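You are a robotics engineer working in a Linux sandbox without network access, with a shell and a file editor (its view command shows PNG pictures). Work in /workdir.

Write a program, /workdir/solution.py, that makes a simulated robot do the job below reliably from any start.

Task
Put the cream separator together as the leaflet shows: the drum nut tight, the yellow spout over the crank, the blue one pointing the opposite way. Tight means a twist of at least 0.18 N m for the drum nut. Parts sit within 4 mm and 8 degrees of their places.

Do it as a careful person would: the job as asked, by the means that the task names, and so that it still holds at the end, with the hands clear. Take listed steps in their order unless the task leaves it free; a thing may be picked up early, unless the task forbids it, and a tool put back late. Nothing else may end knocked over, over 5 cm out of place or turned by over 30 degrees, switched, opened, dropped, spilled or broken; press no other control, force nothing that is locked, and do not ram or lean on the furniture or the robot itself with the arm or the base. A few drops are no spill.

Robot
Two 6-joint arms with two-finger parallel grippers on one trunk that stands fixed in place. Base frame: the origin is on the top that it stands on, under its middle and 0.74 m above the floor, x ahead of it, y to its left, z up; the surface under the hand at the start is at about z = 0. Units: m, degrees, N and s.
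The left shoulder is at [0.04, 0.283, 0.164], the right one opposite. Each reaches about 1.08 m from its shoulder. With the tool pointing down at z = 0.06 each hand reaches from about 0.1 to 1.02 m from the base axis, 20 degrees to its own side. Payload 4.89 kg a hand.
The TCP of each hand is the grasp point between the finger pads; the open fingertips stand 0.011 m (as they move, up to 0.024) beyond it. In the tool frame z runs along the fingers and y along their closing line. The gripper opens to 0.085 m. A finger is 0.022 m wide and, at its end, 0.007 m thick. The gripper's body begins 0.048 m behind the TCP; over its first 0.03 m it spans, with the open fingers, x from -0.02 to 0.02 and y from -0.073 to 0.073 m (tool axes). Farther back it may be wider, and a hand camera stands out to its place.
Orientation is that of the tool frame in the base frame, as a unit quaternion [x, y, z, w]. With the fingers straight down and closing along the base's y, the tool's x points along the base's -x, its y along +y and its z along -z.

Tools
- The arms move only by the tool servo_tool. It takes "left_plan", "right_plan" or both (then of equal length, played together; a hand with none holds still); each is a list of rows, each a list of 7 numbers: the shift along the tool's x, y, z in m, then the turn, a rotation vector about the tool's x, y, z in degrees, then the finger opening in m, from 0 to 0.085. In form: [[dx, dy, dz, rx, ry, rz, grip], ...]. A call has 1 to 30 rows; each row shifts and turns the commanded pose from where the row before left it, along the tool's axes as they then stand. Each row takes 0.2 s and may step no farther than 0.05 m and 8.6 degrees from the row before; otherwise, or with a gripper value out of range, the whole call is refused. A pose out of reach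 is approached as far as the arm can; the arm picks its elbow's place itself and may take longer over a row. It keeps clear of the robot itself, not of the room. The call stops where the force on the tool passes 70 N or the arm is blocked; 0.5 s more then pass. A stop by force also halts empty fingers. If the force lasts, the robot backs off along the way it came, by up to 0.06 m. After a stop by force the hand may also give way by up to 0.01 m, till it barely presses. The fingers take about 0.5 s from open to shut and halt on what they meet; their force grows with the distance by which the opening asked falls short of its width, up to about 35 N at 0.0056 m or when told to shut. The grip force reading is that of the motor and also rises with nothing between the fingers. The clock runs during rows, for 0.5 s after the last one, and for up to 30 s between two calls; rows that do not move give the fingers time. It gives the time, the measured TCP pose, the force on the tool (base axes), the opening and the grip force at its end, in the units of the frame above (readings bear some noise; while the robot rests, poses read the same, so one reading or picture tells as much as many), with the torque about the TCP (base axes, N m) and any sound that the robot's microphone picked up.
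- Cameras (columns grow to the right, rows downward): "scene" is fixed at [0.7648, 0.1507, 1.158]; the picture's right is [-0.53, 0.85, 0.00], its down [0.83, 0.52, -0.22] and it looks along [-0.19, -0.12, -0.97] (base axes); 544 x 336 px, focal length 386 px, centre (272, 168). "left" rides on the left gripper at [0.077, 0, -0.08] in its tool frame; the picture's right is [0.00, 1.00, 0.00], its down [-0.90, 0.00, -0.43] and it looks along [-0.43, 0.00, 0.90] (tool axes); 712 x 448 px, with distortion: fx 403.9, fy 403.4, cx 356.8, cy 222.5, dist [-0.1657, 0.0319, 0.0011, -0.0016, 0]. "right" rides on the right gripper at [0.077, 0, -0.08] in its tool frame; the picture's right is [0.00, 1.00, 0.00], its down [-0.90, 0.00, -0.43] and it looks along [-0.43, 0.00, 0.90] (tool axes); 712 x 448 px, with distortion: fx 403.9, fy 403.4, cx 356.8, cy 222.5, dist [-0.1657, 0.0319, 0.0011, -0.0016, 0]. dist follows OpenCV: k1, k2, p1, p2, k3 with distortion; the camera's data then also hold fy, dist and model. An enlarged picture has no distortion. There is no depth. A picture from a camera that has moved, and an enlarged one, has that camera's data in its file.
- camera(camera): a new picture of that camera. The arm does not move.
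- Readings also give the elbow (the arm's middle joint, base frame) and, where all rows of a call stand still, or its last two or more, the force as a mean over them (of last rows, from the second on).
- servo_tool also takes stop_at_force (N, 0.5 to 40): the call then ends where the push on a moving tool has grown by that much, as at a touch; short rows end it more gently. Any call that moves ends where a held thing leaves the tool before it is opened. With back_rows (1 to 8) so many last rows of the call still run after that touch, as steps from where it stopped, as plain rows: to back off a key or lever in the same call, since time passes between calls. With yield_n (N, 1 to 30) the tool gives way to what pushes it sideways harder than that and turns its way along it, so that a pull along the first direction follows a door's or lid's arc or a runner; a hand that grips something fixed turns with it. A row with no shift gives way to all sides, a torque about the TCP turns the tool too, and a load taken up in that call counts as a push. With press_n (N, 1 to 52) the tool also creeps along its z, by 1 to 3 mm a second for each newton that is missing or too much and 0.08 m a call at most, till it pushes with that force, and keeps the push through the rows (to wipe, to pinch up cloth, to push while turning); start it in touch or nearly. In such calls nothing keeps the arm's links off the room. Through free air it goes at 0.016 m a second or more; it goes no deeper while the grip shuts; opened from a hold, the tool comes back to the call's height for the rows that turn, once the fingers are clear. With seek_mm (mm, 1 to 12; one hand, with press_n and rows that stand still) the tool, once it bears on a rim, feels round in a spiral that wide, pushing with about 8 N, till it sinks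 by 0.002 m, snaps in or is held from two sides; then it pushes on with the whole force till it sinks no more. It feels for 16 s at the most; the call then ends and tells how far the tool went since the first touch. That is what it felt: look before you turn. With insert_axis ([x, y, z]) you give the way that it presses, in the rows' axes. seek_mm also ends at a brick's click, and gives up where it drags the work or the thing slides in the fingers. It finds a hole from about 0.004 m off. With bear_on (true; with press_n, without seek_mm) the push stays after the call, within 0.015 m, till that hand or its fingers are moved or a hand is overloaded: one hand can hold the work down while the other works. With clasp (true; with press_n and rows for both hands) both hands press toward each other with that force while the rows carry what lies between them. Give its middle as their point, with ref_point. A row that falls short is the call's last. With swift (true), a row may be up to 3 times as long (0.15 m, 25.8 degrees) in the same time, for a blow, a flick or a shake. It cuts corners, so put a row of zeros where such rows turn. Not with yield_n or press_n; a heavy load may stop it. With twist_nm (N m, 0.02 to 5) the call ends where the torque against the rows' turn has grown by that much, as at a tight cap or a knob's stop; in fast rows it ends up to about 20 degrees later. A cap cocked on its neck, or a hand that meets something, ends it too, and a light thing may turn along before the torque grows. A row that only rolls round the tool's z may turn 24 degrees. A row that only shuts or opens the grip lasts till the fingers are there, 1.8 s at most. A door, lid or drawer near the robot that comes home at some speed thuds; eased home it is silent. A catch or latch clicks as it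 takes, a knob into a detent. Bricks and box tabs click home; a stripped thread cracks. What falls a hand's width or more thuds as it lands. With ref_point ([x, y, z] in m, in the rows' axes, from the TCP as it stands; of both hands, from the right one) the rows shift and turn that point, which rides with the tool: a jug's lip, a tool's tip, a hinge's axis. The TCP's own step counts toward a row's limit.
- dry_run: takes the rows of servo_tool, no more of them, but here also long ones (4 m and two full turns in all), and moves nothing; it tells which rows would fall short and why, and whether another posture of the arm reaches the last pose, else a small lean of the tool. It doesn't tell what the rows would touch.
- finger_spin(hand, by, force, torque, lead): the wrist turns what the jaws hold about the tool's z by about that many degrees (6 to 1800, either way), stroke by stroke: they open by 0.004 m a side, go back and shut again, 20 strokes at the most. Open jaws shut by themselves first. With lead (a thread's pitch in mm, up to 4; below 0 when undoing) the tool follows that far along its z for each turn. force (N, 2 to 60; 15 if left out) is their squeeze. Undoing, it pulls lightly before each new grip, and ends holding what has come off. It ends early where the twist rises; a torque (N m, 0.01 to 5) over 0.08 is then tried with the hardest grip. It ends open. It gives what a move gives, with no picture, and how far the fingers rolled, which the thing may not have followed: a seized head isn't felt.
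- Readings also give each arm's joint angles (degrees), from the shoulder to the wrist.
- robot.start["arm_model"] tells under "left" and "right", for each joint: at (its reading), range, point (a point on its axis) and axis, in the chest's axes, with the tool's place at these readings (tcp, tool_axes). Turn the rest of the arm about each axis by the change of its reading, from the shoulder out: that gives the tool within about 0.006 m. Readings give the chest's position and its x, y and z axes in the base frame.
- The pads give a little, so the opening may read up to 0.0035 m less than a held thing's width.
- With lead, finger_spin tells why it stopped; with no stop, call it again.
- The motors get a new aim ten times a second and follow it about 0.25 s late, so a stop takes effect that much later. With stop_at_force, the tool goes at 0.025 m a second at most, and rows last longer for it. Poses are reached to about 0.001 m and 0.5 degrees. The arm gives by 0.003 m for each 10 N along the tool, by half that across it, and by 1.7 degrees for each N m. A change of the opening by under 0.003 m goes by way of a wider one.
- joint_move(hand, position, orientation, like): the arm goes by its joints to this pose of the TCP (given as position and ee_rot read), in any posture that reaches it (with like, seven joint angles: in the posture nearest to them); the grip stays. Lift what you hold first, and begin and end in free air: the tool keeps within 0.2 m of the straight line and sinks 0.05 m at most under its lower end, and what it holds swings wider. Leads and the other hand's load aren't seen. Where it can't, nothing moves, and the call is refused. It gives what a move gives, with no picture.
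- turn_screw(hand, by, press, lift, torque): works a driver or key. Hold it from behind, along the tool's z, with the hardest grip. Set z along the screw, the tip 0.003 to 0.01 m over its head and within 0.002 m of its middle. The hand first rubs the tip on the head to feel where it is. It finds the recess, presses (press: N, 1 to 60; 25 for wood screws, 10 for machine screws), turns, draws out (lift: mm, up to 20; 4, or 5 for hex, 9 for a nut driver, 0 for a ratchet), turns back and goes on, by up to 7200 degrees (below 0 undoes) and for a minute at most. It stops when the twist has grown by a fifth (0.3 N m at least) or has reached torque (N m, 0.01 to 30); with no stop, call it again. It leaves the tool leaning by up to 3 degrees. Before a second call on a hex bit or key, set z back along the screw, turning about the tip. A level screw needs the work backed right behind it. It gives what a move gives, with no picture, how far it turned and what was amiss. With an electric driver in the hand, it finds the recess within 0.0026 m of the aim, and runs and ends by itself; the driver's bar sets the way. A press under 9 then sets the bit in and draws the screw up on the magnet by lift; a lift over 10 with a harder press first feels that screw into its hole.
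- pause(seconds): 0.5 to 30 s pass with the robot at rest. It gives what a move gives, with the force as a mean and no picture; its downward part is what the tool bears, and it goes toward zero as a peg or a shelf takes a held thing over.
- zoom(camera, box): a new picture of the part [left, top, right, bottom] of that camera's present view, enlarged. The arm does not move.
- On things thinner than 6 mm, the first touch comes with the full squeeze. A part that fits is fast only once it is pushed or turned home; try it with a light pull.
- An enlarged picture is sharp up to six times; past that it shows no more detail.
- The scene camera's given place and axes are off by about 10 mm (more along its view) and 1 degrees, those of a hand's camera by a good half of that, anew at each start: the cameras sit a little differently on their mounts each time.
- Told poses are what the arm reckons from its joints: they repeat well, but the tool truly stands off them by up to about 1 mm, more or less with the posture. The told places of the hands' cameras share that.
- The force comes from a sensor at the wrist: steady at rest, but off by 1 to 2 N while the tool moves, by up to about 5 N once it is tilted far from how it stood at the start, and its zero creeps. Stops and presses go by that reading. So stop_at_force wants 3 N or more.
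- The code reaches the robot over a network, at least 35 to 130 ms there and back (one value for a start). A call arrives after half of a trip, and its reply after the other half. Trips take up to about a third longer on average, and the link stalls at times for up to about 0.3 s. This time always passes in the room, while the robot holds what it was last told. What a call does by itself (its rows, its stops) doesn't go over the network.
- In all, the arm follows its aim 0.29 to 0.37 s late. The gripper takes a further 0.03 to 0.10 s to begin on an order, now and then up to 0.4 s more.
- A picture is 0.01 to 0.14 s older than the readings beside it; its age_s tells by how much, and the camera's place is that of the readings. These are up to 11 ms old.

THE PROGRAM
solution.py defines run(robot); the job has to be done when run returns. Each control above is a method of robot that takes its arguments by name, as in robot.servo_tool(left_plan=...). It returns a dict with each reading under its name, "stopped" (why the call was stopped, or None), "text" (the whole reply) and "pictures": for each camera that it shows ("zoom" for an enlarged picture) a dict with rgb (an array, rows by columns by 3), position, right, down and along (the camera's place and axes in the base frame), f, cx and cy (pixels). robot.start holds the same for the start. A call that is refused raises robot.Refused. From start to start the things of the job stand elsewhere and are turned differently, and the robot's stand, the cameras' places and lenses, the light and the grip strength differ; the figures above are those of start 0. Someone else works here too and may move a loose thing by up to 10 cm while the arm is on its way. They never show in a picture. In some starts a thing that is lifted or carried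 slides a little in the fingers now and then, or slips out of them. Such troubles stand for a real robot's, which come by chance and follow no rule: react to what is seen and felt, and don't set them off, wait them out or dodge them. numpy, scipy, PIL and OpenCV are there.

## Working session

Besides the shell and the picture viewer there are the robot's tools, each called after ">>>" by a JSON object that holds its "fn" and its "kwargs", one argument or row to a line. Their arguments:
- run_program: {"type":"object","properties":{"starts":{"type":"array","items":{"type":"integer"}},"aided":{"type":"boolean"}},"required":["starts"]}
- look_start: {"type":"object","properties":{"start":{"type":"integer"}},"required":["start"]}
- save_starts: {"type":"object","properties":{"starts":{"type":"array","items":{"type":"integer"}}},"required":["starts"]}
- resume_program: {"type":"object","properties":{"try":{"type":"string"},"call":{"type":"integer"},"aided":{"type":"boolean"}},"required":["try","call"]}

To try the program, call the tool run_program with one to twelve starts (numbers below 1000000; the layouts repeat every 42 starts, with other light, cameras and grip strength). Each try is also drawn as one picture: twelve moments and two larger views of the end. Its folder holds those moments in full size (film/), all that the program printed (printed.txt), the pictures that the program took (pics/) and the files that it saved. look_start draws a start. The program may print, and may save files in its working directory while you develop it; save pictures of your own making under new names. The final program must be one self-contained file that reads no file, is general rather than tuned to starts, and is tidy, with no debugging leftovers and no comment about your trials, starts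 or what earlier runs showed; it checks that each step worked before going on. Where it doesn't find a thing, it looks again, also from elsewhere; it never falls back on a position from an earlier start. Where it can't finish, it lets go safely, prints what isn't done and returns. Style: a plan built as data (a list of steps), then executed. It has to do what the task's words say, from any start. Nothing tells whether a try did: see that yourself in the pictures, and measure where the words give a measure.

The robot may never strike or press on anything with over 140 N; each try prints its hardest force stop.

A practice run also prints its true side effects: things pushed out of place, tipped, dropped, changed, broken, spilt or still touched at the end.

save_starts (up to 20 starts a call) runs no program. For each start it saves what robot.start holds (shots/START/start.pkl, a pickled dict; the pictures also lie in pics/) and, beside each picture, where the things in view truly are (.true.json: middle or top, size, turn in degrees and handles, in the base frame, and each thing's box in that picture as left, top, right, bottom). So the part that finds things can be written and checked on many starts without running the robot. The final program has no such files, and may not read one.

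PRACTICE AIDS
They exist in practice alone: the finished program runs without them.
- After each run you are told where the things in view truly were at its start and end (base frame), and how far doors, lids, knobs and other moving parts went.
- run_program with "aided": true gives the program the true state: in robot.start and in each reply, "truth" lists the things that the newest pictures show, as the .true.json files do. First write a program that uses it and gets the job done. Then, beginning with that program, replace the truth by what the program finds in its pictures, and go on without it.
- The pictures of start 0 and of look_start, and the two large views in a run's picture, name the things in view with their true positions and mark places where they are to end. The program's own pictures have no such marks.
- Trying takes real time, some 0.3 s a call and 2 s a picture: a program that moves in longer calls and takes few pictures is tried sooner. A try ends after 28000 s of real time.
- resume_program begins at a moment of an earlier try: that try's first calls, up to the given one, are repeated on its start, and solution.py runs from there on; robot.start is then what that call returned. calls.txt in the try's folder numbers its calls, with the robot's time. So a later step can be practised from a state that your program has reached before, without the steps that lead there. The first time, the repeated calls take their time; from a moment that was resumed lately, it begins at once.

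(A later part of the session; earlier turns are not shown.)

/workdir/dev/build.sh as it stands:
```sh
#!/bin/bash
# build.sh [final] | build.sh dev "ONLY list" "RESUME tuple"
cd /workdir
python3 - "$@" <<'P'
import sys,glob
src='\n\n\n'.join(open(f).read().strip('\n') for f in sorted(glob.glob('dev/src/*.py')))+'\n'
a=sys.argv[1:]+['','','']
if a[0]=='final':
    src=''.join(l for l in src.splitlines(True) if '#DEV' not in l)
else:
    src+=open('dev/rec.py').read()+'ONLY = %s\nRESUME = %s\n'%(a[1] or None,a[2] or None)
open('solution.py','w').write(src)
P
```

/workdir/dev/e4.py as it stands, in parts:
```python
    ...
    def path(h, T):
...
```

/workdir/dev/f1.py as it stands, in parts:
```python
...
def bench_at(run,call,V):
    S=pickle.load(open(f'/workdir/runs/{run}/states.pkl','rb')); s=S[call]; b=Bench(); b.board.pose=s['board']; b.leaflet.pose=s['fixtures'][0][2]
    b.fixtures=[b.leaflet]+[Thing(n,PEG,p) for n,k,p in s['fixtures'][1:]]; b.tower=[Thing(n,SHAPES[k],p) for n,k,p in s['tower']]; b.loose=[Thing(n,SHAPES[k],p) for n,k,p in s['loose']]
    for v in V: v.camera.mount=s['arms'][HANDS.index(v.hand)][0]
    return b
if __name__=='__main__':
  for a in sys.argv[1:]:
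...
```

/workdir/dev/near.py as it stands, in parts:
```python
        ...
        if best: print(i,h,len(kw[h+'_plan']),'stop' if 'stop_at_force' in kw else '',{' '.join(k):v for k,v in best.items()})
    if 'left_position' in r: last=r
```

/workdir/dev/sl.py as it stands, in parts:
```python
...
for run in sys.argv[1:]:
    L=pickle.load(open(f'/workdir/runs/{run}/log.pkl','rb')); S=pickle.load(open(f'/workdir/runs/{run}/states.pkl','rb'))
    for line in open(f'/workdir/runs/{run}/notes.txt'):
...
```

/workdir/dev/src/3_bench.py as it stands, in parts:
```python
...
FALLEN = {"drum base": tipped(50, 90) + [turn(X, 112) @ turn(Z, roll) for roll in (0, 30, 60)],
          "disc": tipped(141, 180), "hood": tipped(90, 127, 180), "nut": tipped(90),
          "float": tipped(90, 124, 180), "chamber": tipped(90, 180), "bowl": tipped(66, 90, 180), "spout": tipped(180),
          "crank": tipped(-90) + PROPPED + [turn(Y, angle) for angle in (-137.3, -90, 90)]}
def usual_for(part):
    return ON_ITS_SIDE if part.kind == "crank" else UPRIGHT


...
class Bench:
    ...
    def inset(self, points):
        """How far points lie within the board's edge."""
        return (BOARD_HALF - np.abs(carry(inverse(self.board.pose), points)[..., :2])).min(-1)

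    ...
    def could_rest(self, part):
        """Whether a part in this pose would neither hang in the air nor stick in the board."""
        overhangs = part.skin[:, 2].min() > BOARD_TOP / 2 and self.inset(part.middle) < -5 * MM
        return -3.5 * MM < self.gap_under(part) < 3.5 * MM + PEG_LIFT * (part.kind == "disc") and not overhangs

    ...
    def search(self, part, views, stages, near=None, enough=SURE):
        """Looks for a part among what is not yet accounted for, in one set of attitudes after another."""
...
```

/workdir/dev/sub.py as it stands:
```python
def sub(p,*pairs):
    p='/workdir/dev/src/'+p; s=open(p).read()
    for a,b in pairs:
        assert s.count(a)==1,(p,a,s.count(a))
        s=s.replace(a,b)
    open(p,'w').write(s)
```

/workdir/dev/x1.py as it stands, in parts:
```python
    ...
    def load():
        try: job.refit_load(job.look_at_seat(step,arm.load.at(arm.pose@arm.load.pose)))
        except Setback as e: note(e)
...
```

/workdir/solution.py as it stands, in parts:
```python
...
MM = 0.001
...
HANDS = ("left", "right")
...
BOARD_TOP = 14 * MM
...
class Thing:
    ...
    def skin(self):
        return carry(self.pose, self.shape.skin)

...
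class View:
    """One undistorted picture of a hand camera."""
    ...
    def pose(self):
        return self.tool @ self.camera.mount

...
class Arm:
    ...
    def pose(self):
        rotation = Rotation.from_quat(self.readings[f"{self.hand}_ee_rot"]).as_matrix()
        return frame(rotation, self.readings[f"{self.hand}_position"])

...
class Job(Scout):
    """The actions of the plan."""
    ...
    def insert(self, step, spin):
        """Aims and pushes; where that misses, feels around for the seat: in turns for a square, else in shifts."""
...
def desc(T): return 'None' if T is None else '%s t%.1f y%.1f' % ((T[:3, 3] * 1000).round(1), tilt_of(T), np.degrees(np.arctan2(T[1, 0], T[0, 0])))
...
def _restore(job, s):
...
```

```bash
cd /workdir; cat /tmp/o1 /tmp/o2 | cut -c1-260; pgrep -fa p1b
```

```text
0 yaw 89  LEAF(0.33,0.00) >crank:r6.8 d[-0.  -1.  -0.2] up0.0 z0.0 LEAF(0.33,-0.04) crank:l4.1 d[-0.  -0.6 -0.8] up-0.4 z0.9 crank:l3.2 d[-0.5  0.  -0.9] up1.0 z0.0 LEAF(0.31,-0.12) 48s
2 yaw 91  LEAF(0.31,0.00) crank:l0.4 d[-0.  -1.  -0.2] up0.0 z0.0 LEAF(0.31,-0.04) crank:l4.3 d[-0. -1.  0.] up1.0 z0.0 LEAF(0.31,-0.10) 44s
4 yaw -23  LEAF(0.36,0.00) crank:r0.2 d[-0. -1.  0.] up0.0 z0.0 crank:r5.0 d[-0.  -0.6 -0.8] up1.0 z0.0 LEAF(0.35,-0.05) 35s
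6 yaw 90  LEAF(0.30,0.00) LEAF(0.32,-0.08) crank:l3.7 d[-0.  -0.9 -0.5] up-0.4 z0.9 crank:l3.2 d[-0.5  0.  -0.9] up1.0 z0.0 LEAF(0.29,0.00) 49s
9 yaw 89  LEAF(0.36,0.00) LEAF(0.36,-0.08) crank:l3.9 d[-0.  -0.9 -0.3] up-0.4 z0.9 LEAF(0.36,0.04) crank:l3.4 d[-0.3  0.  -0.9] up1.0 z0.0 LEAF(0.34,-0.10) 63s
11 yaw 92  LEAF(0.31,0.00) crank:l0.3 d[-0.  -1.  -0.2] up0.0 z0.0 LEAF(0.31,-0.04) crank:l4.3 d[-0. -1.  0.] up1.0 z0.0 LEAF(0.31,-0.03) 37s
13 yaw 6  LEAF(0.36,0.00) crank:r3.9 d[-0.  -1.  -0.2] up1.0 z0.0 LEAF(0.35,-0.12) 23s
15 yaw 89  LEAF(0.36,0.00) >crank:l4.3 d[-0.  -1.  -0.2] up0.0 z0.0 LEAF(0.36,-0.08) crank:l3.2 d[-0.  -0.6 -0.8] up-0.4 z0.9 crank:l3.3 d[-0.5  0.  -0.9] up1.0 z0.0 LEAF(0.34,-0.05) 190s
17 yaw 90  LEAF(0.36,0.00) >crank:l4.8 d[-0. -1. -0.] up0.0 z0.0 crank:l2.6 d[-0.  -0.8 -0.6] up-0.4 z0.9 crank:l2.5 d[-0.  0. -1.] up1.0 z0.0 LEAF(0.34,-0.02) 40s
19 yaw 99  LEAF(0.32,0.00) LEAF(0.32,-0.08) crank:l4.9 d[-0.  -0.9 -0.5] up1.0 z0.0 LEAF(0.29,-0.12) 31s
1 yaw -90  LEAF(0.32,0.00) LEAF(0.32,-0.08) crank:l4.9 d[-0.  -0.9 -0.3] up-0.4 z0.9 LEAF(0.32,0.00) crank:r3.0 d[-0.  0. -1.] up1.0 z0.0 LEAF(0.31,-0.14) 91s
3 yaw 89  LEAF(0.37,0.00) LEAF(0.37,-0.08) >crank:l4.7 d[-0. -1. -0.] up0.0 z0.0 crank:l2.4 d[-0.  -0.6 -0.8] up-0.4 z0.9 crank:l2.5 d[-0.  0. -1.] up1.0 z0.0 LEAF(0.34,0.10) 44s
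5 yaw -9  LEAF(0.32,0.00) LEAF(0.32,-0.08) crank:l4.5 d[-0.  -0.8 -0.6] up-0.4 z0.9 LEAF(0.32,0.04) LEAF(0.32,-0.04) crank:l5.5 d[ 0.   0.8 -0.6] up1.0 z0.0 LEAF(0.29,0.05) 64s
8 yaw -2  LEAF(0.31,0.00) LEAF(0.32,0.04) crank:r4.9 d[-0.  -0.9 -0.5] up1.0 z0.0 LEAF(0.28,-0.10) 31s
10 yaw -5  LEAF(0.35,0.00) LEAF(0.36,0.08) crank:r5.0 d[-0.  -0.9 -0.5] up1.0 z0.0 LEAF(0.34,-0.04) 26s
12 yaw 90  LEAF(0.36,0.00) >crank:l4.3 d[-0.  -1.  -0.2] up0.0 z0.0 LEAF(0.37,-0.04) crank:l2.5 d[-0.  -0.6 -0.8] up-0.4 z0.9 crank:l3.3 d[-0.5  0.  -0.9] up1.0 z0.0 LEAF(0.34,0.00) 84s
14 yaw -106  LEAF(0.36,0.00) >crank:r4.5 d[-0. -1.  0.] up0.0 z0.0 crank:r2.4 d[-0.  -0.8 -0.6] up-0.4 z0.9 crank:r3.5 d[-0.3  0.  -0.9] up1.0 z0.0 LEAF(0.33,-0.06) 179s
16 yaw 89  LEAF(0.37,0.00) >crank:r7.0 d[-0.  -1.  -0.2] up0.0 z0.0 LEAF(0.37,-0.08) crank:l4.2 d[-0.  -0.6 -0.8] up-0.4 z0.9 crank:l3.2 d[-0.5  0.  -0.9] up1.0 z0.0 LEAF(0.33,-0.16) 47s
```

>>> {"fn": "run_program", "kwargs": {
  "starts": [28,29,30,31]
}}

```text
start 28: the program ran to its end; ended at 926 s after 343 calls; force stops 0; side effects: none; picture: runs/030_start28/film.png
truly, at the start (base frame, m): separator stand middle [0.473, 0.074, 0.071], turned 87.0 degrees; drum base middle [0.535, 0.215, 0.055], turned 90.0 degrees; cone disc middle [0.645, 0.185, 0.028], turned 90.0 degrees; cone disc middle [0.645, 0.265, 0.028], turned 90.0 degrees; cone disc middle [0.645, 0.345, 0.028], turned 90.0 degrees; cone disc middle [0.645, 0.425, 0.028], turned 90.0 degrees; drum hood middle [0.379, 0.33, 0.029], turned 43.0 degrees; skim milk spout middle [0.47, -0.155, 0.033], turned -90.0 degrees; cream spout middle [0.57, -0.25, 0.033], turned 90.0 degrees; float chamber middle [0.655, -0.11, 0.042], turned 90.0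 degrees; milk float middle [0.646, -0.385, 0.014], turned 88.0 degrees; separator milk bowl middle [0.466, 0.47, 0.044], turned -177.0 degrees; separator crank middle [0.676, 0.049, 0.023], turned 90.0 degrees; drum nut middle [0.717, -0.229, 0.021], turned 20.0 degrees; separator board middle [0.57, 0.05, 0.019], turned 90.0 degrees; cream separator leaflet middle [0.251, 0.018, 0.133], turned 86.0 degrees
truly, at the end (base frame, m): separator stand middle [0.473, 0.074, 0.071], turned 87.0 degrees; drum base middle [0.473, 0.073, 0.154], turned 85.0 degrees; cone disc middle [0.473, 0.073, 0.16], turned 72.0 degrees; cone disc middle [0.473, 0.073, 0.147], turned 65.0 degrees; cone disc middle [0.473, 0.073, 0.156], turned 49.0 degrees; cone disc middle [0.473, 0.073, 0.151], turned 91.0 degrees; drum hood middle [0.472, 0.073, 0.16], turned 10.0 degrees; skim milk spout middle [0.471, 0.04, 0.133], turned -94.0 degrees; cream spout middle [0.475, 0.109, 0.165], turned 87.0 degrees; float chamber middle [0.473, 0.075, 0.206], turned 107.0 degrees; separator milk bowl middle [0.473, 0.075, 0.26], turned 124.0 degrees; separator crank middle [0.478, 0.158, 0.09], turned 86.0 degrees; cream separator leaflet middle [0.249, 0.016, 0.133], turned 86.0 degrees
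Setback: the crank doesn't show in its seat.
The cream separator is put together.
REAL 1836 s, in calls 1530 s

start 29: the program ran to its end; ended at 819 s after 301 calls; force stops 0; side effects: none; picture: runs/030_start29/film.png
truly, at the start (base frame, m): separator stand middle [0.488, 0.054, 0.071], turned 90.0 degrees; drum base middle [0.688, 0.203, 0.055], turned 89.0 degrees; cone disc middle [0.603, 0.187, 0.028], turned 90.0 degrees; cone disc middle [0.604, 0.267, 0.028], turned 90.0 degrees; cone disc middle [0.604, 0.347, 0.028], turned 90.0 degrees; cone disc middle [0.605, 0.427, 0.028], turned 90.0 degrees; drum hood middle [0.406, 0.174, 0.036], turned -17.0 degrees; skim milk spout middle [0.427, -0.152, 0.033], turned -90.0 degrees; cream spout middle [0.526, -0.248, 0.033], turned 90.0 degrees; float chamber middle [0.667, -0.113, 0.042], turned 89.0 degrees; milk float middle [0.681, -0.385, 0.014], turned 53.0 degrees; separator milk bowl middle [0.487, 0.484, 0.042], turned -172.0 degrees; separator crank middle [0.634, 0.051, 0.023], turned 90.0 degrees; drum nut middle [0.646, -0.279, 0.021], turned -90.0 degrees; separator board middle [0.528, 0.053, 0.019], turned 90.0 degrees
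truly, at the end (base frame, m): separator stand middle [0.488, 0.054, 0.071], turned 90.0 degrees; drum base middle [0.488, 0.053, 0.154], turned 87.0 degrees; cone disc middle [0.487, 0.052, 0.147], turned 69.0 degrees; cone disc middle [0.487, 0.052, 0.151], turned 60.0 degrees; cone disc middle [0.487, 0.053, 0.156], turned 49.0 degrees; cone disc middle [0.487, 0.053, 0.161], turned 49.0 degrees; drum hood middle [0.488, 0.052, 0.16], turned -28.0 degrees; skim milk spout middle [0.488, 0.017, 0.133], turned -90.0 degrees; cream spout middle [0.489, 0.086, 0.165], turned 90.0 degrees; float chamber middle [0.489, 0.051, 0.206], turned 108.0 degrees; separator milk bowl middle [0.49, 0.052, 0.26], turned 120.0 degrees; separator crank middle [0.489, 0.138, 0.09], turned 90.0 degrees; cream separator leaflet middle [0.22, -0.001, 0.133], turned 90.0 degrees
The cream separator is put together.
REAL 1624 s, in calls 1342 s

start 30: the program ran to its end; ended at 1170 s after 412 calls; force stops 0; side effects: none; picture: runs/030_start30/film.png
truly, at the start (base frame, m): separator stand middle [0.486, 0.002, 0.071], turned 0.0 degrees; drum base middle [0.363, 0.21, 0.041], turned -108.0 degrees; cone disc middle [0.645, 0.085, 0.028], turned 90.0 degrees; cone disc middle [0.645, 0.165, 0.028], turned 90.0 degrees; cone disc middle [0.645, 0.245, 0.028], turned 90.0 degrees; cone disc middle [0.645, 0.325, 0.028], turned 90.0 degrees; drum hood middle [0.55, 0.143, 0.036], turned -19.0 degrees; skim milk spout middle [0.47, -0.255, 0.033], turned -90.0 degrees; cream spout middle [0.528, -0.466, 0.033], turned -119.0 degrees; float chamber middle [0.609, -0.163, 0.042], turned -4.0 degrees; milk float middle [0.732, -0.347, 0.028], turned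 -133.0 degrees; separator milk bowl middle [0.511, 0.276, 0.046], turned -85.0 degrees; separator crank middle [0.676, -0.051, 0.023], turned 90.0 degrees; drum nut middle [0.724, -0.471, 0.014], turned -47.0 degrees; cream separator leaflet middle [0.26, -0.108, 0.133], turned 86.0 degrees; separator board middle [0.57, -0.05, 0.019], turned 90.0 degrees
truly, at the end (base frame, m): separator stand middle [0.486, 0.002, 0.071], turned 0.0 degrees; drum base middle [0.485, 0.002, 0.154], turned -93.0 degrees; cone disc middle [0.485, 0.002, 0.16], turned 11.0 degrees; cone disc middle [0.485, 0.002, 0.156], turned 11.0 degrees; cone disc middle [0.486, 0.003, 0.147], turned 60.0 degrees; cone disc middle [0.486, 0.002, 0.151], turned 17.0 degrees; drum hood middle [0.485, 0.001, 0.16], turned -18.0 degrees; skim milk spout middle [0.45, 0.002, 0.133], turned -180.0 degrees; cream spout middle [0.518, 0.002, 0.165], turned 0.0 degrees; float chamber middle [0.484, 0.002, 0.206], turned 16.0 degrees; separator milk bowl middle [0.484, 0.003, 0.26], turned -115.0 degrees; separator crank middle [0.57, 0.003, 0.09], turned 1.0 degrees; cream separator leaflet middle [0.258, -0.108, 0.133], turned 87.0 degrees
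Setback: the fingers closed to 0 mm on the yellow spout.
Setback: the yellow spout is not where it was.
The cream separator is put together.
REAL 2517 s, in calls 1794 s

start 31: the program ran to its end; ended at 1005 s after 350 calls; force stops 0; side effects: none; picture: runs/030_start31/film.png
truly, at the start (base frame, m): separator stand middle [0.524, 0.001, 0.071], turned 92.0 degrees; drum base middle [0.555, 0.177, 0.055], turned -11.0 degrees; cone disc middle [0.635, 0.138, 0.028], turned 92.0 degrees; cone disc middle [0.633, 0.218, 0.028], turned 92.0 degrees; cone disc middle [0.63, 0.298, 0.028], turned 92.0 degrees; cone disc middle [0.628, 0.378, 0.028], turned 92.0 degrees; drum hood middle [0.465, 0.152, 0.036], turned -103.0 degrees; skim milk spout middle [0.471, -0.207, 0.033], turned -88.0 degrees; cream spout middle [0.574, -0.299, 0.033], turned 92.0 degrees; float chamber middle [0.654, -0.156, 0.042], turned 92.0 degrees; milk float middle [0.752, -0.284, 0.021], turned -97.0 degrees; separator milk bowl middle [0.492, 0.425, 0.043], turned -179.0 degrees; separator crank middle [0.67, 0.003, 0.023], turned 92.0 degrees; drum nut middle [0.648, -0.068, 0.021], turned -120.0 degrees
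truly, at the end (base frame, m): separator stand middle [0.524, 0.001, 0.071], turned 92.0 degrees; drum base middle [0.524, 0.0, 0.154], turned -3.0 degrees; cone disc middle [0.524, 0.0, 0.147], turned 66.0 degrees; cone disc middle [0.524, 0.0, 0.151], turned 66.0 degrees; cone disc middle [0.524, 0.0, 0.156], turned 44.0 degrees; cone disc middle [0.524, 0.0, 0.16], turned 44.0 degrees; drum hood middle [0.524, -0.001, 0.16], turned -118.0 degrees; skim milk spout middle [0.526, -0.036, 0.133], turned -88.0 degrees; cream spout middle [0.524, 0.034, 0.165], turned 92.0 degrees; float chamber middle [0.525, -0.001, 0.206], turned 110.0 degrees; milk float middle [0.525, -0.001, 0.217], turned -70.0 degrees; separator milk bowl middle [0.525, -0.001, 0.26], turned 128.0 degrees; separator crank middle [0.521, 0.085, 0.09], turned 92.0 degrees; drum nut middle [0.524, 0.0, 0.189], turned 163.0 degrees; cream separator leaflet middle [0.232, 0.022, 0.133], turned 101.0 degrees
Setback: the crank is not where it was.
Setback: the crank is not where it was.
Setback: the yellow spout left the fingers.
The cream separator is put together.
REAL 2102 s, in calls 1581 s
```

```bash
cd /workdir; grep -h "TEXT" runs/030*/notes.txt | cut -c1-120 | head; echo ---30; grep -n "yellow" runs/030_start30/notes.txt | head -3;  sed -n '/STEP fit yellow/,/STEP fit chamber/p' runs/030_start30/notes.txt | cut -c1-150; echo ---31; sed -n '/STEP lay ready/,/STEP fit chamber/p' runs/030_start31/notes.txt | cut -c1-150; grep -h "inspect " runs/030*/notes.txt | grep bowl
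```

```text
---30
9: 29  54s search yellow spout 0.65 yellow spout [ 544.  -436.2   14.8] t0.7 y0.8
116:189 577s ==== STEP fit yellow spout
117:189 577s move yellow spout True right 0.11 d [ 0.  0. -1.] to [484.1   1.5 145.6] t0.0 y0.6
189 577s ==== STEP fit yellow spout
189 577s move yellow spout True right 0.11 d [ 0.  0. -1.] to [484.1   1.5 145.6] t0.0 y0.6
192 591s glance yellow spout 0.52 d[-0.5  0.2 -0.9] r[-0.4 -0.2 -0.2]
195 596s glance yellow spout 0.51 d[0.  0.  0.1] r[ 0.1 -0.2  0. ]
197 599s SETBACK the fingers closed to 0 mm on the yellow spout
206 615s search yellow spout 0.36 yellow spout [ 547.4 -434.9   57. ] t173.8 y-120.5
206 615s move yellow spout False right 5.86 d [-0.77  0.    0.64] to [ 470.  -225.8   52.1] t48.0 y-30.0
208 651s glance yellow spout 0.32 d[ 3.2 -1.3  2. ] r[0.6 0.3 0.4]
211 656s glance yellow spout 0.02 d[-2.3 11.1 -2.3] r[-2.2 -2.2 -0.5]
211 656s SETBACK the yellow spout is not where it was
219 671s search yellow spout 0.0 yellow spout [ 543.5 -435.4   15.2] t0.5 y-119.5
233 720s search yellow spout 0.2 yellow spout [ 536.5 -429.4   12.8] t1.0 y-111.4
239 761s search yellow spout 0.08 yellow spout [484.4   5.5 142.5] t0.5 y0.3
245 786s search yellow spout 0.46 yellow spout [ 543.3 -435.6   15.2] t0.4 y-124.9
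245 786s move yellow spout True right 0.36 d [ 0.  0. -1.] to [483.4   1.5 146. ] t0.0 y0.5
247 818s glance yellow spout 0.59 d[ 0.7 -0.1 -1.4] r[-0.3 -0.  -0.5]
250 824s glance yellow spout 0.54 d[0.2 0.1 0. ] r[ 0.3 -0.5 -0. ]
252 826s gripped yellow spout 21.8
255 836s load yellow spout [0.62] d[ 1.1 -0.6  0.2] r[-0.2 -0.1 -0.5]
255 836s tower blue spout [0.5  0.41] all 0.54 of 2.03 d[-0.1  0.2  0.1] r[-0.1  0.1  0. ]
257 842s push yellow spout True out 0.2 [-0.6, -0.7, 1.0]
260 845s tower blue spout [0.38 0.15] all 0.50 of 1.77 d[-0.1 -0.2 -0.1] r[0.1 0.  0. ]
260 845s seated yellow spout 0.65 d[-0.5  0.2 -0.3] r[-0.1  0.1 -0.2]
260 845s ==== STEP fit chamber
---31
185 563s ==== STEP lay ready crank
185 563s move crank False left 4.85 d [-0.   -0.98 -0.17] to [498.4 192.   23.7] t88.7 y92.0
188 592s glance crank 0.07 d[ 5.2 -5.9  1. ] r[ 0.5 -2.1  0.2]
188 592s SETBACK the crank is not where it was
196 607s search crank 0.52 crank [627.7  31.4  23.7] t89.4 y96.0
196 607s move crank False left 4.85 d [-0.   -0.98 -0.17] to [499.9 190.   23.7] t89.4 y96.0
198 638s glance crank 0.76 d[-0.1 -0.2  0.4] r[-0.1  0.4 -0. ]
201 643s glance crank 0.69 d[ 0.1 -0.   0. ] r[-0.1 -0.1  0. ]
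202 644s gripped crank 18.5
205 651s load crank [0.71] d[-0.3 -0.1 -0.1] r[0.2 0.2 0. ]
210 659s glance crank 0.71 d[0.3 0.  0.4] r[0.7 0.  0.1]
210 659s move crank True left 3.07 d [-0.   -0.64 -0.77] to [500.5 256.8  18.1] t25.6 y30.0
212 679s glance crank 0.5 d[ 1.1  0.1 -0.5] r[ 0.1 -2.1 -0.3]
215 684s glance crank 0.6 d[-0.9 -0.2  0.5] r[-0.2  2.2  0.4]
217 688s gripped crank 18.5
220 696s load crank [0.68] d[-0.  -0.3  0.4] r[ 0.3  1.2 -0.3]
224 702s glance crank 0.0 d[-0.7  2.   0. ] r[-0.2 -0.   0. ]
224 702s SETBACK the crank is not where it was
232 716s search crank 0.47 crank [501.  256.1  18.2] t25.2 y29.9
232 716s ==== STEP fit yellow spout
232 716s move yellow spout True right 0.73 d [ 0.  0. -1.] to [524.7  -0.3 146.4] t0.0 y92.0
235 754s glance yellow spout 0.61 d[-0.  -0.3 -0.3] r[-0.3 -0.1  0. ]
238 760s glance yellow spout 0.62 d[ 0.  -0.1 -0. ] r[-0.3 -0.2  1.1]
240 762s gripped yellow spout 22.0
241 765s SETBACK the yellow spout left the fingers
250 779s search yellow spout 0.68 yellow spout [ 574.4 -325.6   14. ] t0.2 y90.1
250 779s move yellow spout True right 0.72 d [ 0.  0. -1.] to [524.7  -0.3 146.4] t0.0 y92.0
252 789s glance yellow spout 0.62 d[-0.2 -0.2  0. ] r[-0.2 -0.1  0.1]
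255 795s glance yellow spout 0.58 d[ 0.1 -0.  -0. ] r[-0.1 -0.2  0.2]
256 796s gripped yellow spout 22.0
259 804s load yellow spout [0.67] d[0.1 0.2 0.4] r[-0.4  0.2 -0. ]
259 804s tower blue spout [0.41 0.42] all 0.34 of 2.21 d[-0.2 -0.3 -0.3] r[-0.  0.  0.]
261 811s push yellow spout True out -0.3 [-0.3, 1.1, 0.9]
264 814s tower blue spout [0.15 0.2 ] all 0.31 of 1.78 d[ 0.1  0.6 -0.3] r[-0.1 -0.   0. ]
264 814s seated yellow spout 0.69 d[-0.2 -0.3  0. ] r[ 0.  -0.1 -0.2]
264 814s ==== STEP fit chamber
330 895s inspect bowl [0.66 2.42] d[ 0.  -0.2  0.4] r[-0.2 -0.1 -0. ]
297 805s inspect bowl [0.6  2.62] d[ 1.7 -0.2  0.9] r[-0.5  0.5  0. ]
399 1137s inspect bowl [0.65 2.67] d[-1.   0.7  0.8] r[-0.4  0.4  0. ]
337 973s inspect bowl [0.6  2.63] d[0.2 1.2 1.1] r[-0.   0.5  0. ]
```

```bash
cd /workdir; grep -l Traceback runs/0[123]*/printed.txt | tr '\n' ' '; grep -l "Error" runs/0[123]*/printed.txt | tr '\n' ' '; echo; cat dev/src/2_vision.py
```

```text
runs/010_start4/printed.txt runs/019_start1/printed.txt runs/020_start1/printed.txt runs/019_start1/printed.txt runs/020_start1/printed.txt 
# ---------------------------------------------------------------- seeing

CAMERA_MOUNT = shift([0.0769, 0, -0.0803]) @ turn(Y, -25.5) @ turn(Z, 90)
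LEVEL = (0.001, 0.001)      # how unsure the tilt is of what stands flat


@dataclass(eq=False)
class Thing:
    """Something on the bench. While its pose is unknown, `hints` are (promise, point) pairs of where to look."""
    name: str
    shape: Shape
    pose: np.ndarray = None
    hints: list = field(default_factory=list)

    @property
    def kind(self):
        return next((kind for kind, shape in SHAPES.items() if shape is self.shape), None)

    @property
    def middle(self):
        return carry(self.pose, self.shape.middle)

    @property
    def skin(self):
        return carry(self.pose, self.shape.skin)

    def at(self, pose):
        return Thing(self.name, self.shape, pose)

    def turned(self, axis, degrees, about=None):
        return self.at(turn_about(self.middle if about is None else about, axis, degrees) @ self.pose)

    def distance(self, points):
        return self.shape.distance(carry(inverse(self.pose), points))

    def overlaps(self, other):
        if np.linalg.norm(self.middle - other.middle) > self.shape.radius + other.shape.radius:
            return False
        concentric = self.shape is not PEG and np.linalg.norm(self.middle - other.middle) < 0.012
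        return bool(concentric or (self.distance(other.skin) < -0.5 * MM).mean() > 0.04)

    def hides(self, points, eye):
        back = inverse(self.pose)
        return self.shape.hides(carry(back, points), carry(back, eye))


@dataclass(eq=False)
class Camera:
    """Where a hand's camera sits in the tool's frame."""
    mount: np.ndarray = field(default_factory=CAMERA_MOUNT.copy)


def edge_field(image):
    """Per pixel the direction of the edge as (cos, sin) of twice its angle, fading where it is faint."""
    across, down = (cv2.Sobel(image, -1, *order, scale=1 / 8) for order in ((1, 0), (0, 1)))
    cosine, sine = (across ** 2 - down ** 2).sum(2), (2 * across * down).sum(2)
    strength = np.hypot(cosine, sine)
    scale = strength + np.float32(np.clip(6 * np.median(strength), 0.009 ** 2, 0.03 ** 2))
    return cv2.GaussianBlur(np.dstack([cosine / scale, sine / scale, np.ones_like(scale)]), (0, 0), 0.8)


class View:
    """One undistorted picture of a hand camera."""

    def __init__(self, picture, camera, tcp, gap, load=None):
        left, _, right = np.linalg.svd(np.stack([picture[axis] for axis in ("right", "down", "along")], 1))
        self.tool = frame(left @ right @ CAMERA_MOUNT[:3, :3].T, tcp)
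        self.camera, self.rgb = camera, picture["rgb"]
        self.in_front = [Thing("fingers", gripper_shape(gap), self.tool), *([load.at(self.tool @ load.pose)] if load else [])]
        self.focal, self.centre = picture["f"], np.array([picture["cx"], picture["cy"]]) - 0.5
        self.image = cv2.GaussianBlur(np.sqrt(self.rgb / np.float32(255) + 0.01), (0, 0), 0.9)
        self.fields, level = [], self.image
        for _ in range(4):
            self.fields.append(edge_field(level))
            level = cv2.pyrDown(level)

    @property
    def pose(self):
        return self.tool @ self.camera.mount

    def project(self, points):
        local = carry(inverse(self.pose), points)
        return local[..., :2] / np.maximum(local[..., 2:], 0.01) * self.focal + self.centre

    def shows(self, points, margin=0.0):
        """Which points lie in the picture, or within a margin (m) of it."""
        pixels = self.project(points)
        slack = (margin * self.scale(points) - 3)[..., None]
        return ((pixels > -slack) & (pixels < np.array(self.rgb.shape[1::-1]) + slack)).all(-1)

    def scale(self, points):
        return self.focal / np.maximum((points - self.pose[:3, 3]) @ self.pose[:3, 2], 0.01)

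    def sight(self, thing, others=(), margin=0.0):
        """A thing's edges as this picture would show them: points, pixels, normals and weights that sum to
        the share of the outline that is in view."""
        eye = self.pose[:3, 3]
        edges = thing.shape.outline(carry(inverse(thing.pose), eye))
        points, weights = carry(thing.pose, edges[:, :3]), edges[:, 6] / edges[:, 6].sum()
        keep = self.shows(points, margin)
        for other in (*self.in_front, *others):
            if other.name != thing.name and keep.any():
                keep[keep] = ~other.hides(points[keep], eye)
        points, tangents = points[keep], edges[keep, 3:6] @ thing.pose[:3, :3].T
        pixels = self.project(points)
        along = unit(self.project(points + 0.1 * MM * tangents) - pixels)
        return points, pixels, along[:, ::-1] * [-1, 1], weights[keep]

    def without(self, things):
        """This picture with the outlines of known things blanked, so that they can't be taken for another's."""
        view, keep = copy(self), np.ones(self.image.shape, np.float32)
        for points, pixels, _, _ in (self.sight(thing, things) for thing in things):
            for pixel, radius in zip(pixels.round().astype(int), 1.5 + 1.2 * MM * self.scale(points)):
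                cv2.circle(keep, pixel, round(radius), (0, 0, 1), -1)
        view.fields = [edges * cv2.resize(keep, edges.shape[1::-1], interpolation=cv2.INTER_AREA) for edges in self.fields]
        return view

    def nearest_edges(self, pixels, normals, reach):
        """How far along each normal (px) the picture's edge lies, and how clear it is (0 to 1)."""
        steps = np.arange(-reach - 1.5, reach + 1.6, 0.5)
        profile = 0
        for aside in (-1.5, 0, 1.5):
            spots = (pixels + aside * normals[:, ::-1] * [1, -1])[:, None] + steps[:, None] * normals[:, None]
            profile += cv2.remap(self.image, spots.astype(np.float32), None, cv2.INTER_CUBIC,
                                 borderMode=cv2.BORDER_REPLICATE) / 3
        slope = np.linalg.norm(profile[:, 2:] - profile[:, :-2], axis=2)
        before, here, after = slope[:, :-2], slope[:, 1:-1], slope[:, 2:]
        merit = np.minimum(here, 0.05) * np.exp(-(steps[2:-2] / reach) ** 2 * 1.4) * (here > before) * (here >= after)
        best = np.arange(len(pixels)), merit.argmax(1)
        between_steps = (before - after)[best] / (2 * (before - 2 * here + after)[best] - 1e-9)
        clarity = np.clip((here[best] - 0.005) / 0.02, 0, 1) * (merit[best] > 0)
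        return steps[2:-2][best[1]] + 0.5 * np.clip(between_steps, -1, 1), clarity

    def agreement(self, points, normals, weights, offsets, step, wary=True):
        """For each offset of an outline: how well the picture's edges run along it, and how much of it shows.
        If wary, edges that all run one way count little, as the wood's grain could be behind them."""
        level = int(np.clip(np.round(np.log2(step * self.scale(points.mean(0)) / 1.8)), 0, len(self.fields) - 1))
        local = carry(inverse(self.pose), points).astype(np.float32)
        moved = (offsets @ self.pose[:3, :3]).astype(np.float32)
        zoom = np.float32(self.focal / 2 ** level) / np.maximum(local[:, 2, None] + moved[:, 2], 0.01)
        maps = [(local[:, i, None] + moved[:, i]) * zoom + np.float32(self.centre[i] / 2 ** level) for i in (0, 1)]
        found = cv2.remap(self.fields[level], *maps, cv2.INTER_LINEAR)
        wanted = np.array([normals[:, 0] ** 2 - normals[:, 1] ** 2, 2 * normals[:, 0] * normals[:, 1]])
        wanted = weights * (wanted - 0.8 * wary * (wanted @ weights)[:, None])
        return wanted[0] @ found[..., 0] + wanted[1] @ found[..., 1], weights @ found[..., 2]

    def colours(self, points):
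        """Red, green and blue at those of the points that show, relative to the bright parts of the picture."""
        column, row = self.project(points[self.shows(points)]).astype(int).T
        return (self.rgb[row, column] + 3.0) / np.percentile(self.rgb[::8, ::8, 0], 80)


def lattice(reach, step, axes=(X, Y)):
    ticks = np.arange(-round(reach / step), round(reach / step) + 1) * step
    return np.stack(np.meshgrid(*[ticks] * len(axes)), -1).reshape(-1, len(axes)) @ np.array(axes)


def scan(thing, views, reach, step, others=(), axes=(X, Y)):
    """Slides a thing's outline over the pictures; gives the best score and the thing at that place."""
    offsets = lattice(reach, step, axes)
    total, shown = np.zeros(len(offsets)), 0.2
    for view in views:
        if view.shows(thing.middle, thing.shape.radius / 2 + reach):
            points, _, normals, weights = view.sight(thing, others, margin=reach)
            if len(points) > 5:
                few = slice(None, None, len(points) // 70 + 1)
                agree, share = view.agreement(points[few], normals[few], weights[few] * few.step, offsets, step)
                total, shown = total + agree, shown + share
    score = total / shown
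    return score.max(), thing.at(shift(offsets[score.argmax()]) @ thing.pose)


def best_of(guesses, views, reach, step, others=(), axes=(X, Y)):
    return max((scan(guess, views, reach, step, others, axes) for guess in guesses), key=lambda pair: pair[0])[1]


def twist(change):
    return frame(cv2.Rodrigues(change[:3])[0], change[3:])


def fit(things, views, pivot, turns, shifts, others=(), calibrate=None, roam=0.0, reaches=(2, 1.2, 0.7, 0.4)):
    """Moves things as one body until their edges lie on those in the pictures.

    The body turns and shifts about the pivot frame; turns (degrees) and shifts (mm) tell how unsure each of its
    axes is. A camera given as `calibrate` has its mount adjusted too. With `roam`, each picture is first
    searched that far around by itself. Edges are matched within each of the reaches (mm) in turn."""
    spread = np.concatenate([np.radians(turns), np.array(shifts) * MM, np.radians([0.8] * 3), [8 * MM] * 3])
    change, starts = np.zeros(12), [inverse(pivot) @ thing.pose for thing in things]
    mount = calibrate and calibrate.mount
    for reach in reaches:
        matches = []
        for view, (thing, start) in product(views, zip(things, starts)):
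            guess = scan(thing, [view], roam, roam / 24, others)[1] if roam else thing
            points, pixels, normals, weights = view.sight(guess, [t for t in (*things, *others) if t is not thing])
            if len(points):
                span = np.clip(round(reach * MM * view.scale(points).mean()), 2, 14)
                offsets, clarity = view.nearest_edges(pixels, normals, span)
                matches.append((view, carry(start @ inverse(guess.pose), points), normals,
                                (pixels * normals).sum(1) + offsets, clarity * weights * 40, span))
        for leniency in np.array([2000, 500, 150, 50, 0]) * roam:
            matrix, vector = np.diag(spread ** -2), -change / spread ** 2
            for view, local, normals, targets, weights, span in matches:
                points = carry(pivot @ twist(change[:6]), local)
                seen = carry(inverse(view.pose), points)
                error = (view.project(points) * normals).sum(1) - targets
                pull = np.column_stack([normals, -(normals * seen[:, :2]).sum(1) / seen[:, 2]]) * view.focal / seen[:, 2:]
                on_body = pull @ view.pose[:3, :3].T @ pivot[:3, :3]
                on_camera = -pull * (view.camera is calibrate)
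                slopes = np.hstack([np.cross(local, on_body), on_body, np.cross(seen, on_camera), on_camera])
                noise = 0.5 + 0.06 * MM * view.scale(points)
                weights = weights / noise ** 2 / (1 + (error / (leniency + 0.4 * span)) ** 2)
                matrix += slopes.T * weights @ slopes
                vector -= slopes.T @ (weights * error)
            change += np.linalg.solve(matrix, vector)
            if calibrate:
                calibrate.mount = mount @ twist(change[6:])
        for thing, start in zip(things, starts):
            thing.pose = pivot @ twist(change[:6]) @ start
        roam = 0.0


def touch_up(things, view, centre, turns, sideways, upward, others, reaches):
    """Fits things to a single picture, which can tell little about shifts along its line of sight."""
    ray = unit(centre - view.pose[:3, 3])
    pivot = shift(centre) @ turn(Z, np.degrees(np.arctan2(ray[1], ray[0])))
    fit(things, [view], pivot, turns, (sideways * max(0.1, abs(ray[2])), sideways, upward), others, reaches=reaches)


def likeness(thing, views, others=(), rough=False):
    """From 0 to 1, how much of a thing's outline the pictures bear out; and how much of it they show.
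    A rough match is for big things with long straight edges."""
    total, shown, play = 0.0, 0.0, (3.0 if rough else 0.2) * MM
    for view in views:
        points, pixels, normals, weights = view.sight(thing, others)
        if len(points) > 5:
            tolerance = 0.8 + play * view.scale(points)
            offsets, clarity = view.nearest_edges(pixels, normals, round(2 * tolerance.max()))
            close = weights * np.sqrt(clarity) * np.exp(-(offsets / tolerance) ** 4)
            agree, _ = view.agreement(points, normals, close, np.zeros((1, 3)), play * (2 if rough else 1), wary=not rough)
            total, shown = total + agree[0], shown + weights.sum()
    return total / (shown + 0.05), shown


def certainty(thing, views, others, enough=0.6):
    """A thing's likeness, less if not enough of it shows; a whole outline in one picture counts 1."""
    score, shown = likeness(thing, views, others)
    return score * min(1.0, shown / enough)


def calibrate(camera, stand, views):
    """Finds the camera's mount from its pictures of the stand; gives how well they then agree."""
    trials = []
    for depth in range(-24, 25, 8):
        camera.mount, guess = CAMERA_MOUNT @ shift(depth * MM * Z), stand.at(stand.pose)
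        fit([guess], views, shift(guess.pose[:3, 3]), (*LEVEL, 0.05), (20, 20, 0.3), calibrate=camera,
            roam=24 * MM, reaches=(1, 1.2, 0.7, 0.4, 0.4))
        trials.append((likeness(guess, views)[0], camera.mount, guess.pose))
    score, camera.mount, stand.pose = max(trials, key=lambda trial: trial[0])
    return score
```

```bash
cd /workdir; cat > /tmp/q.py <<'P'
import pickle,cv2,numpy as np
L=pickle.load(open('runs/030_start30/log.pkl','rb'))
z=[i for i,(n,kw,r) in enumerate(L) if n=='zoom']
im=[cv2.imdecode(L[i][2]['pictures']['zoom']['png'],1)[...,::-1] for i in z[:4]+[192,195]]
im=[cv2.resize(a,(534,336)) for a in im]
cv2.imwrite('/tmp/a.png',np.vstack([np.hstack(im[:3]),np.hstack(im[3:])]))
P
python3 /tmp/q.py
```

```text
(no output)
```

View /tmp/a.png

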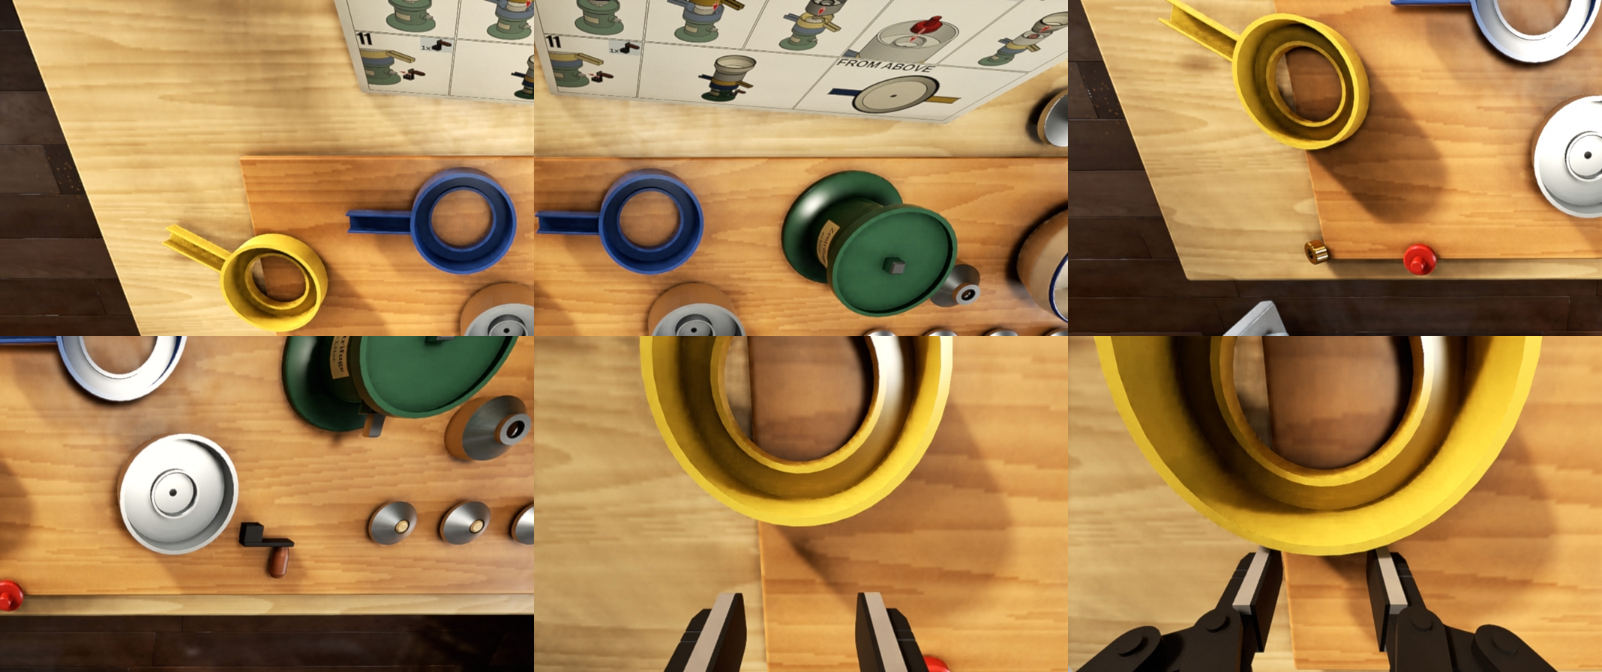

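```bash
cd /workdir; cat > /tmp/e.py <<'P'
exec(open('dev/sub.py').read())
sub('3_bench.py',
('''        overhangs = part.skin[:, 2].min() > BOARD_TOP / 2 and self.inset(part.middle) < -5 * MM
''','''        overhangs = part.skin[:, 2].min() > BOARD_TOP / 2 and self.inset([part.middle, part.pose[:3, 3]]).max() < -5 * MM
'''))
P
python3 /tmp/e.py; dev/build.sh dev; cat > /tmp/q2.py <<'P'
import pickle,numpy as np,sys,glob,time
sys.path.insert(0,'/workdir'); import solution as S
from solution import *
from solution import _restore
S.note=lambda *a: print('   ',*[(x.name+' '+S.desc(x.pose)) if isinstance(x,Thing) else x for x in a])
def views_of(L,job,z):
    views=[]
    for i in z:
        a=job.arms[HANDS.index(L[i][1]['camera'])]
        j=max(k for k in range(i) if 'left_position' in L[k][2]); a.readings.update(L[j][2])
        p=dict(L[i][2]['pictures']['zoom']); p['rgb']=cv2.imdecode(p['png'],1)
        views.append(View(p,a.camera,a.pose[:3,3],a.gap,None))
    return views
if __name__=='__main__':
  for run,names in [('030_start30',['yellow spout','nut']),('029_start26',['yellow spout','nut'])]:
    L=pickle.load(open(f'runs/{run}/log.pkl','rb')); st=pickle.load(open(f'runs/{run}/states.pkl','rb'))
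    class R: start=L[0][2]
    job=Job(R); _restore(job,st['make room'])
    z=[i for i,(n,kw,r) in enumerate(L[:30]) if n=='zoom']
    z=[i for i in z if L[i][1]['camera']=='right'][:4]+[i for i in z if L[i][1]['camera']=='left'][:4]
    V=views_of(L,job,z)
    for n in names:
        p=job.parts[n]; print(run,n,S.desc(p.pose)); p.pose=None; job.bench.search(p,V,[usual_for(p)])
        p.pose=None; job.bench.search(p,V,[usual_for(p),FALLEN[p.kind]])
P
python3 /tmp/q2.py; sed -n '/STEP fit nut/,/STEP fit blue/p' runs/030_start30/notes.txt | cut -c1-150
```

```text
030_start30 yellow spout [ 544.  -436.2   14.8] t0.7 y0.8
    search yellow spout 0.67 yellow spout [ 544.  -436.2   14.9] t0.5 y-119.5
    search yellow spout 0.67 yellow spout [ 544.  -436.2   14.9] t0.5 y-119.5
030_start30 nut [ 723.  -466.4   10.1] t40.2 y2.5
    search nut 0.44 nut [ 723.9 -467.4    8.2] t40.1 y2.0
    search nut 0.44 nut [ 723.9 -467.4    8.2] t40.1 y2.0
029_start26 yellow spout [ 589.1 -496.3    8.8] t9.8 y-106.8
    search yellow spout 0.7 yellow spout [ 589.1 -496.3    8.8] t9.8 y-106.8
    search yellow spout 0.7 yellow spout [ 589.1 -496.3    8.8] t9.8 y-106.8
029_start26 nut [ 695.8 -313.2    8.4] t30.0 y6.6
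    search nut 0.36 nut [ 695.7 -313.1    8.3] t30.1 y6.6
    search nut 0.43 nut [ 691.  -312.6   14.2] t90.8 y89.3
155 340s ==== STEP fit nut
155 340s move nut True right 0.48 d [ 0.  0. -1.] to [485.8   1.5 193.6] t0.0 y30.6
158 350s glance nut 0.59 d[ 0.  -0.1  0.1] r[-1.1 -0.1 -0.1]
161 355s glance nut 0.56 d[ 0.1 -0.1  0.1] r[ 0.3 -0.  -0. ]
163 359s gripped nut 27.8
166 366s load nut [0.52 0.46] d[-0.4  0.5  0.5] r[-0.7 -0.5 -0. ]
166 366s tower drum base [0.6  0.27] all 0.75 of 1.27 d[-1.3 -0.8 -0.1] r[-0.3 -0.   0. ]
168 371s push nut True out 11.1 [-1.1, -0.2, 1.0]
169 437s spin 1050.0 [484.2   1.7 214.3]
170 500s spin 900.0 [484.7   1.8 210. ]
171 536s call finger_spin the twist at the wrist rose to the torque asked for [0.0, 0.3, 0.4]
171 536s spin 229.0 [484.6   1.8 209.2]
174 540s tower drum base [0.72 0.22] all 0.69 of 0.85 d[0.1 0.4 0.5] r[-0. -0.  0.]
174 540s seated nut 0.63 d[-0.6 -0.   0.6] r[-0.7  0.1 -0. ]
174 540s ==== STEP fit blue spout
```

```bash
cd /workdir; cp -r dev/src dev/src_ctx9b; dev/build.sh dev; echo "_inject(.45)" >> solution.py
```

```text
(no output)
```

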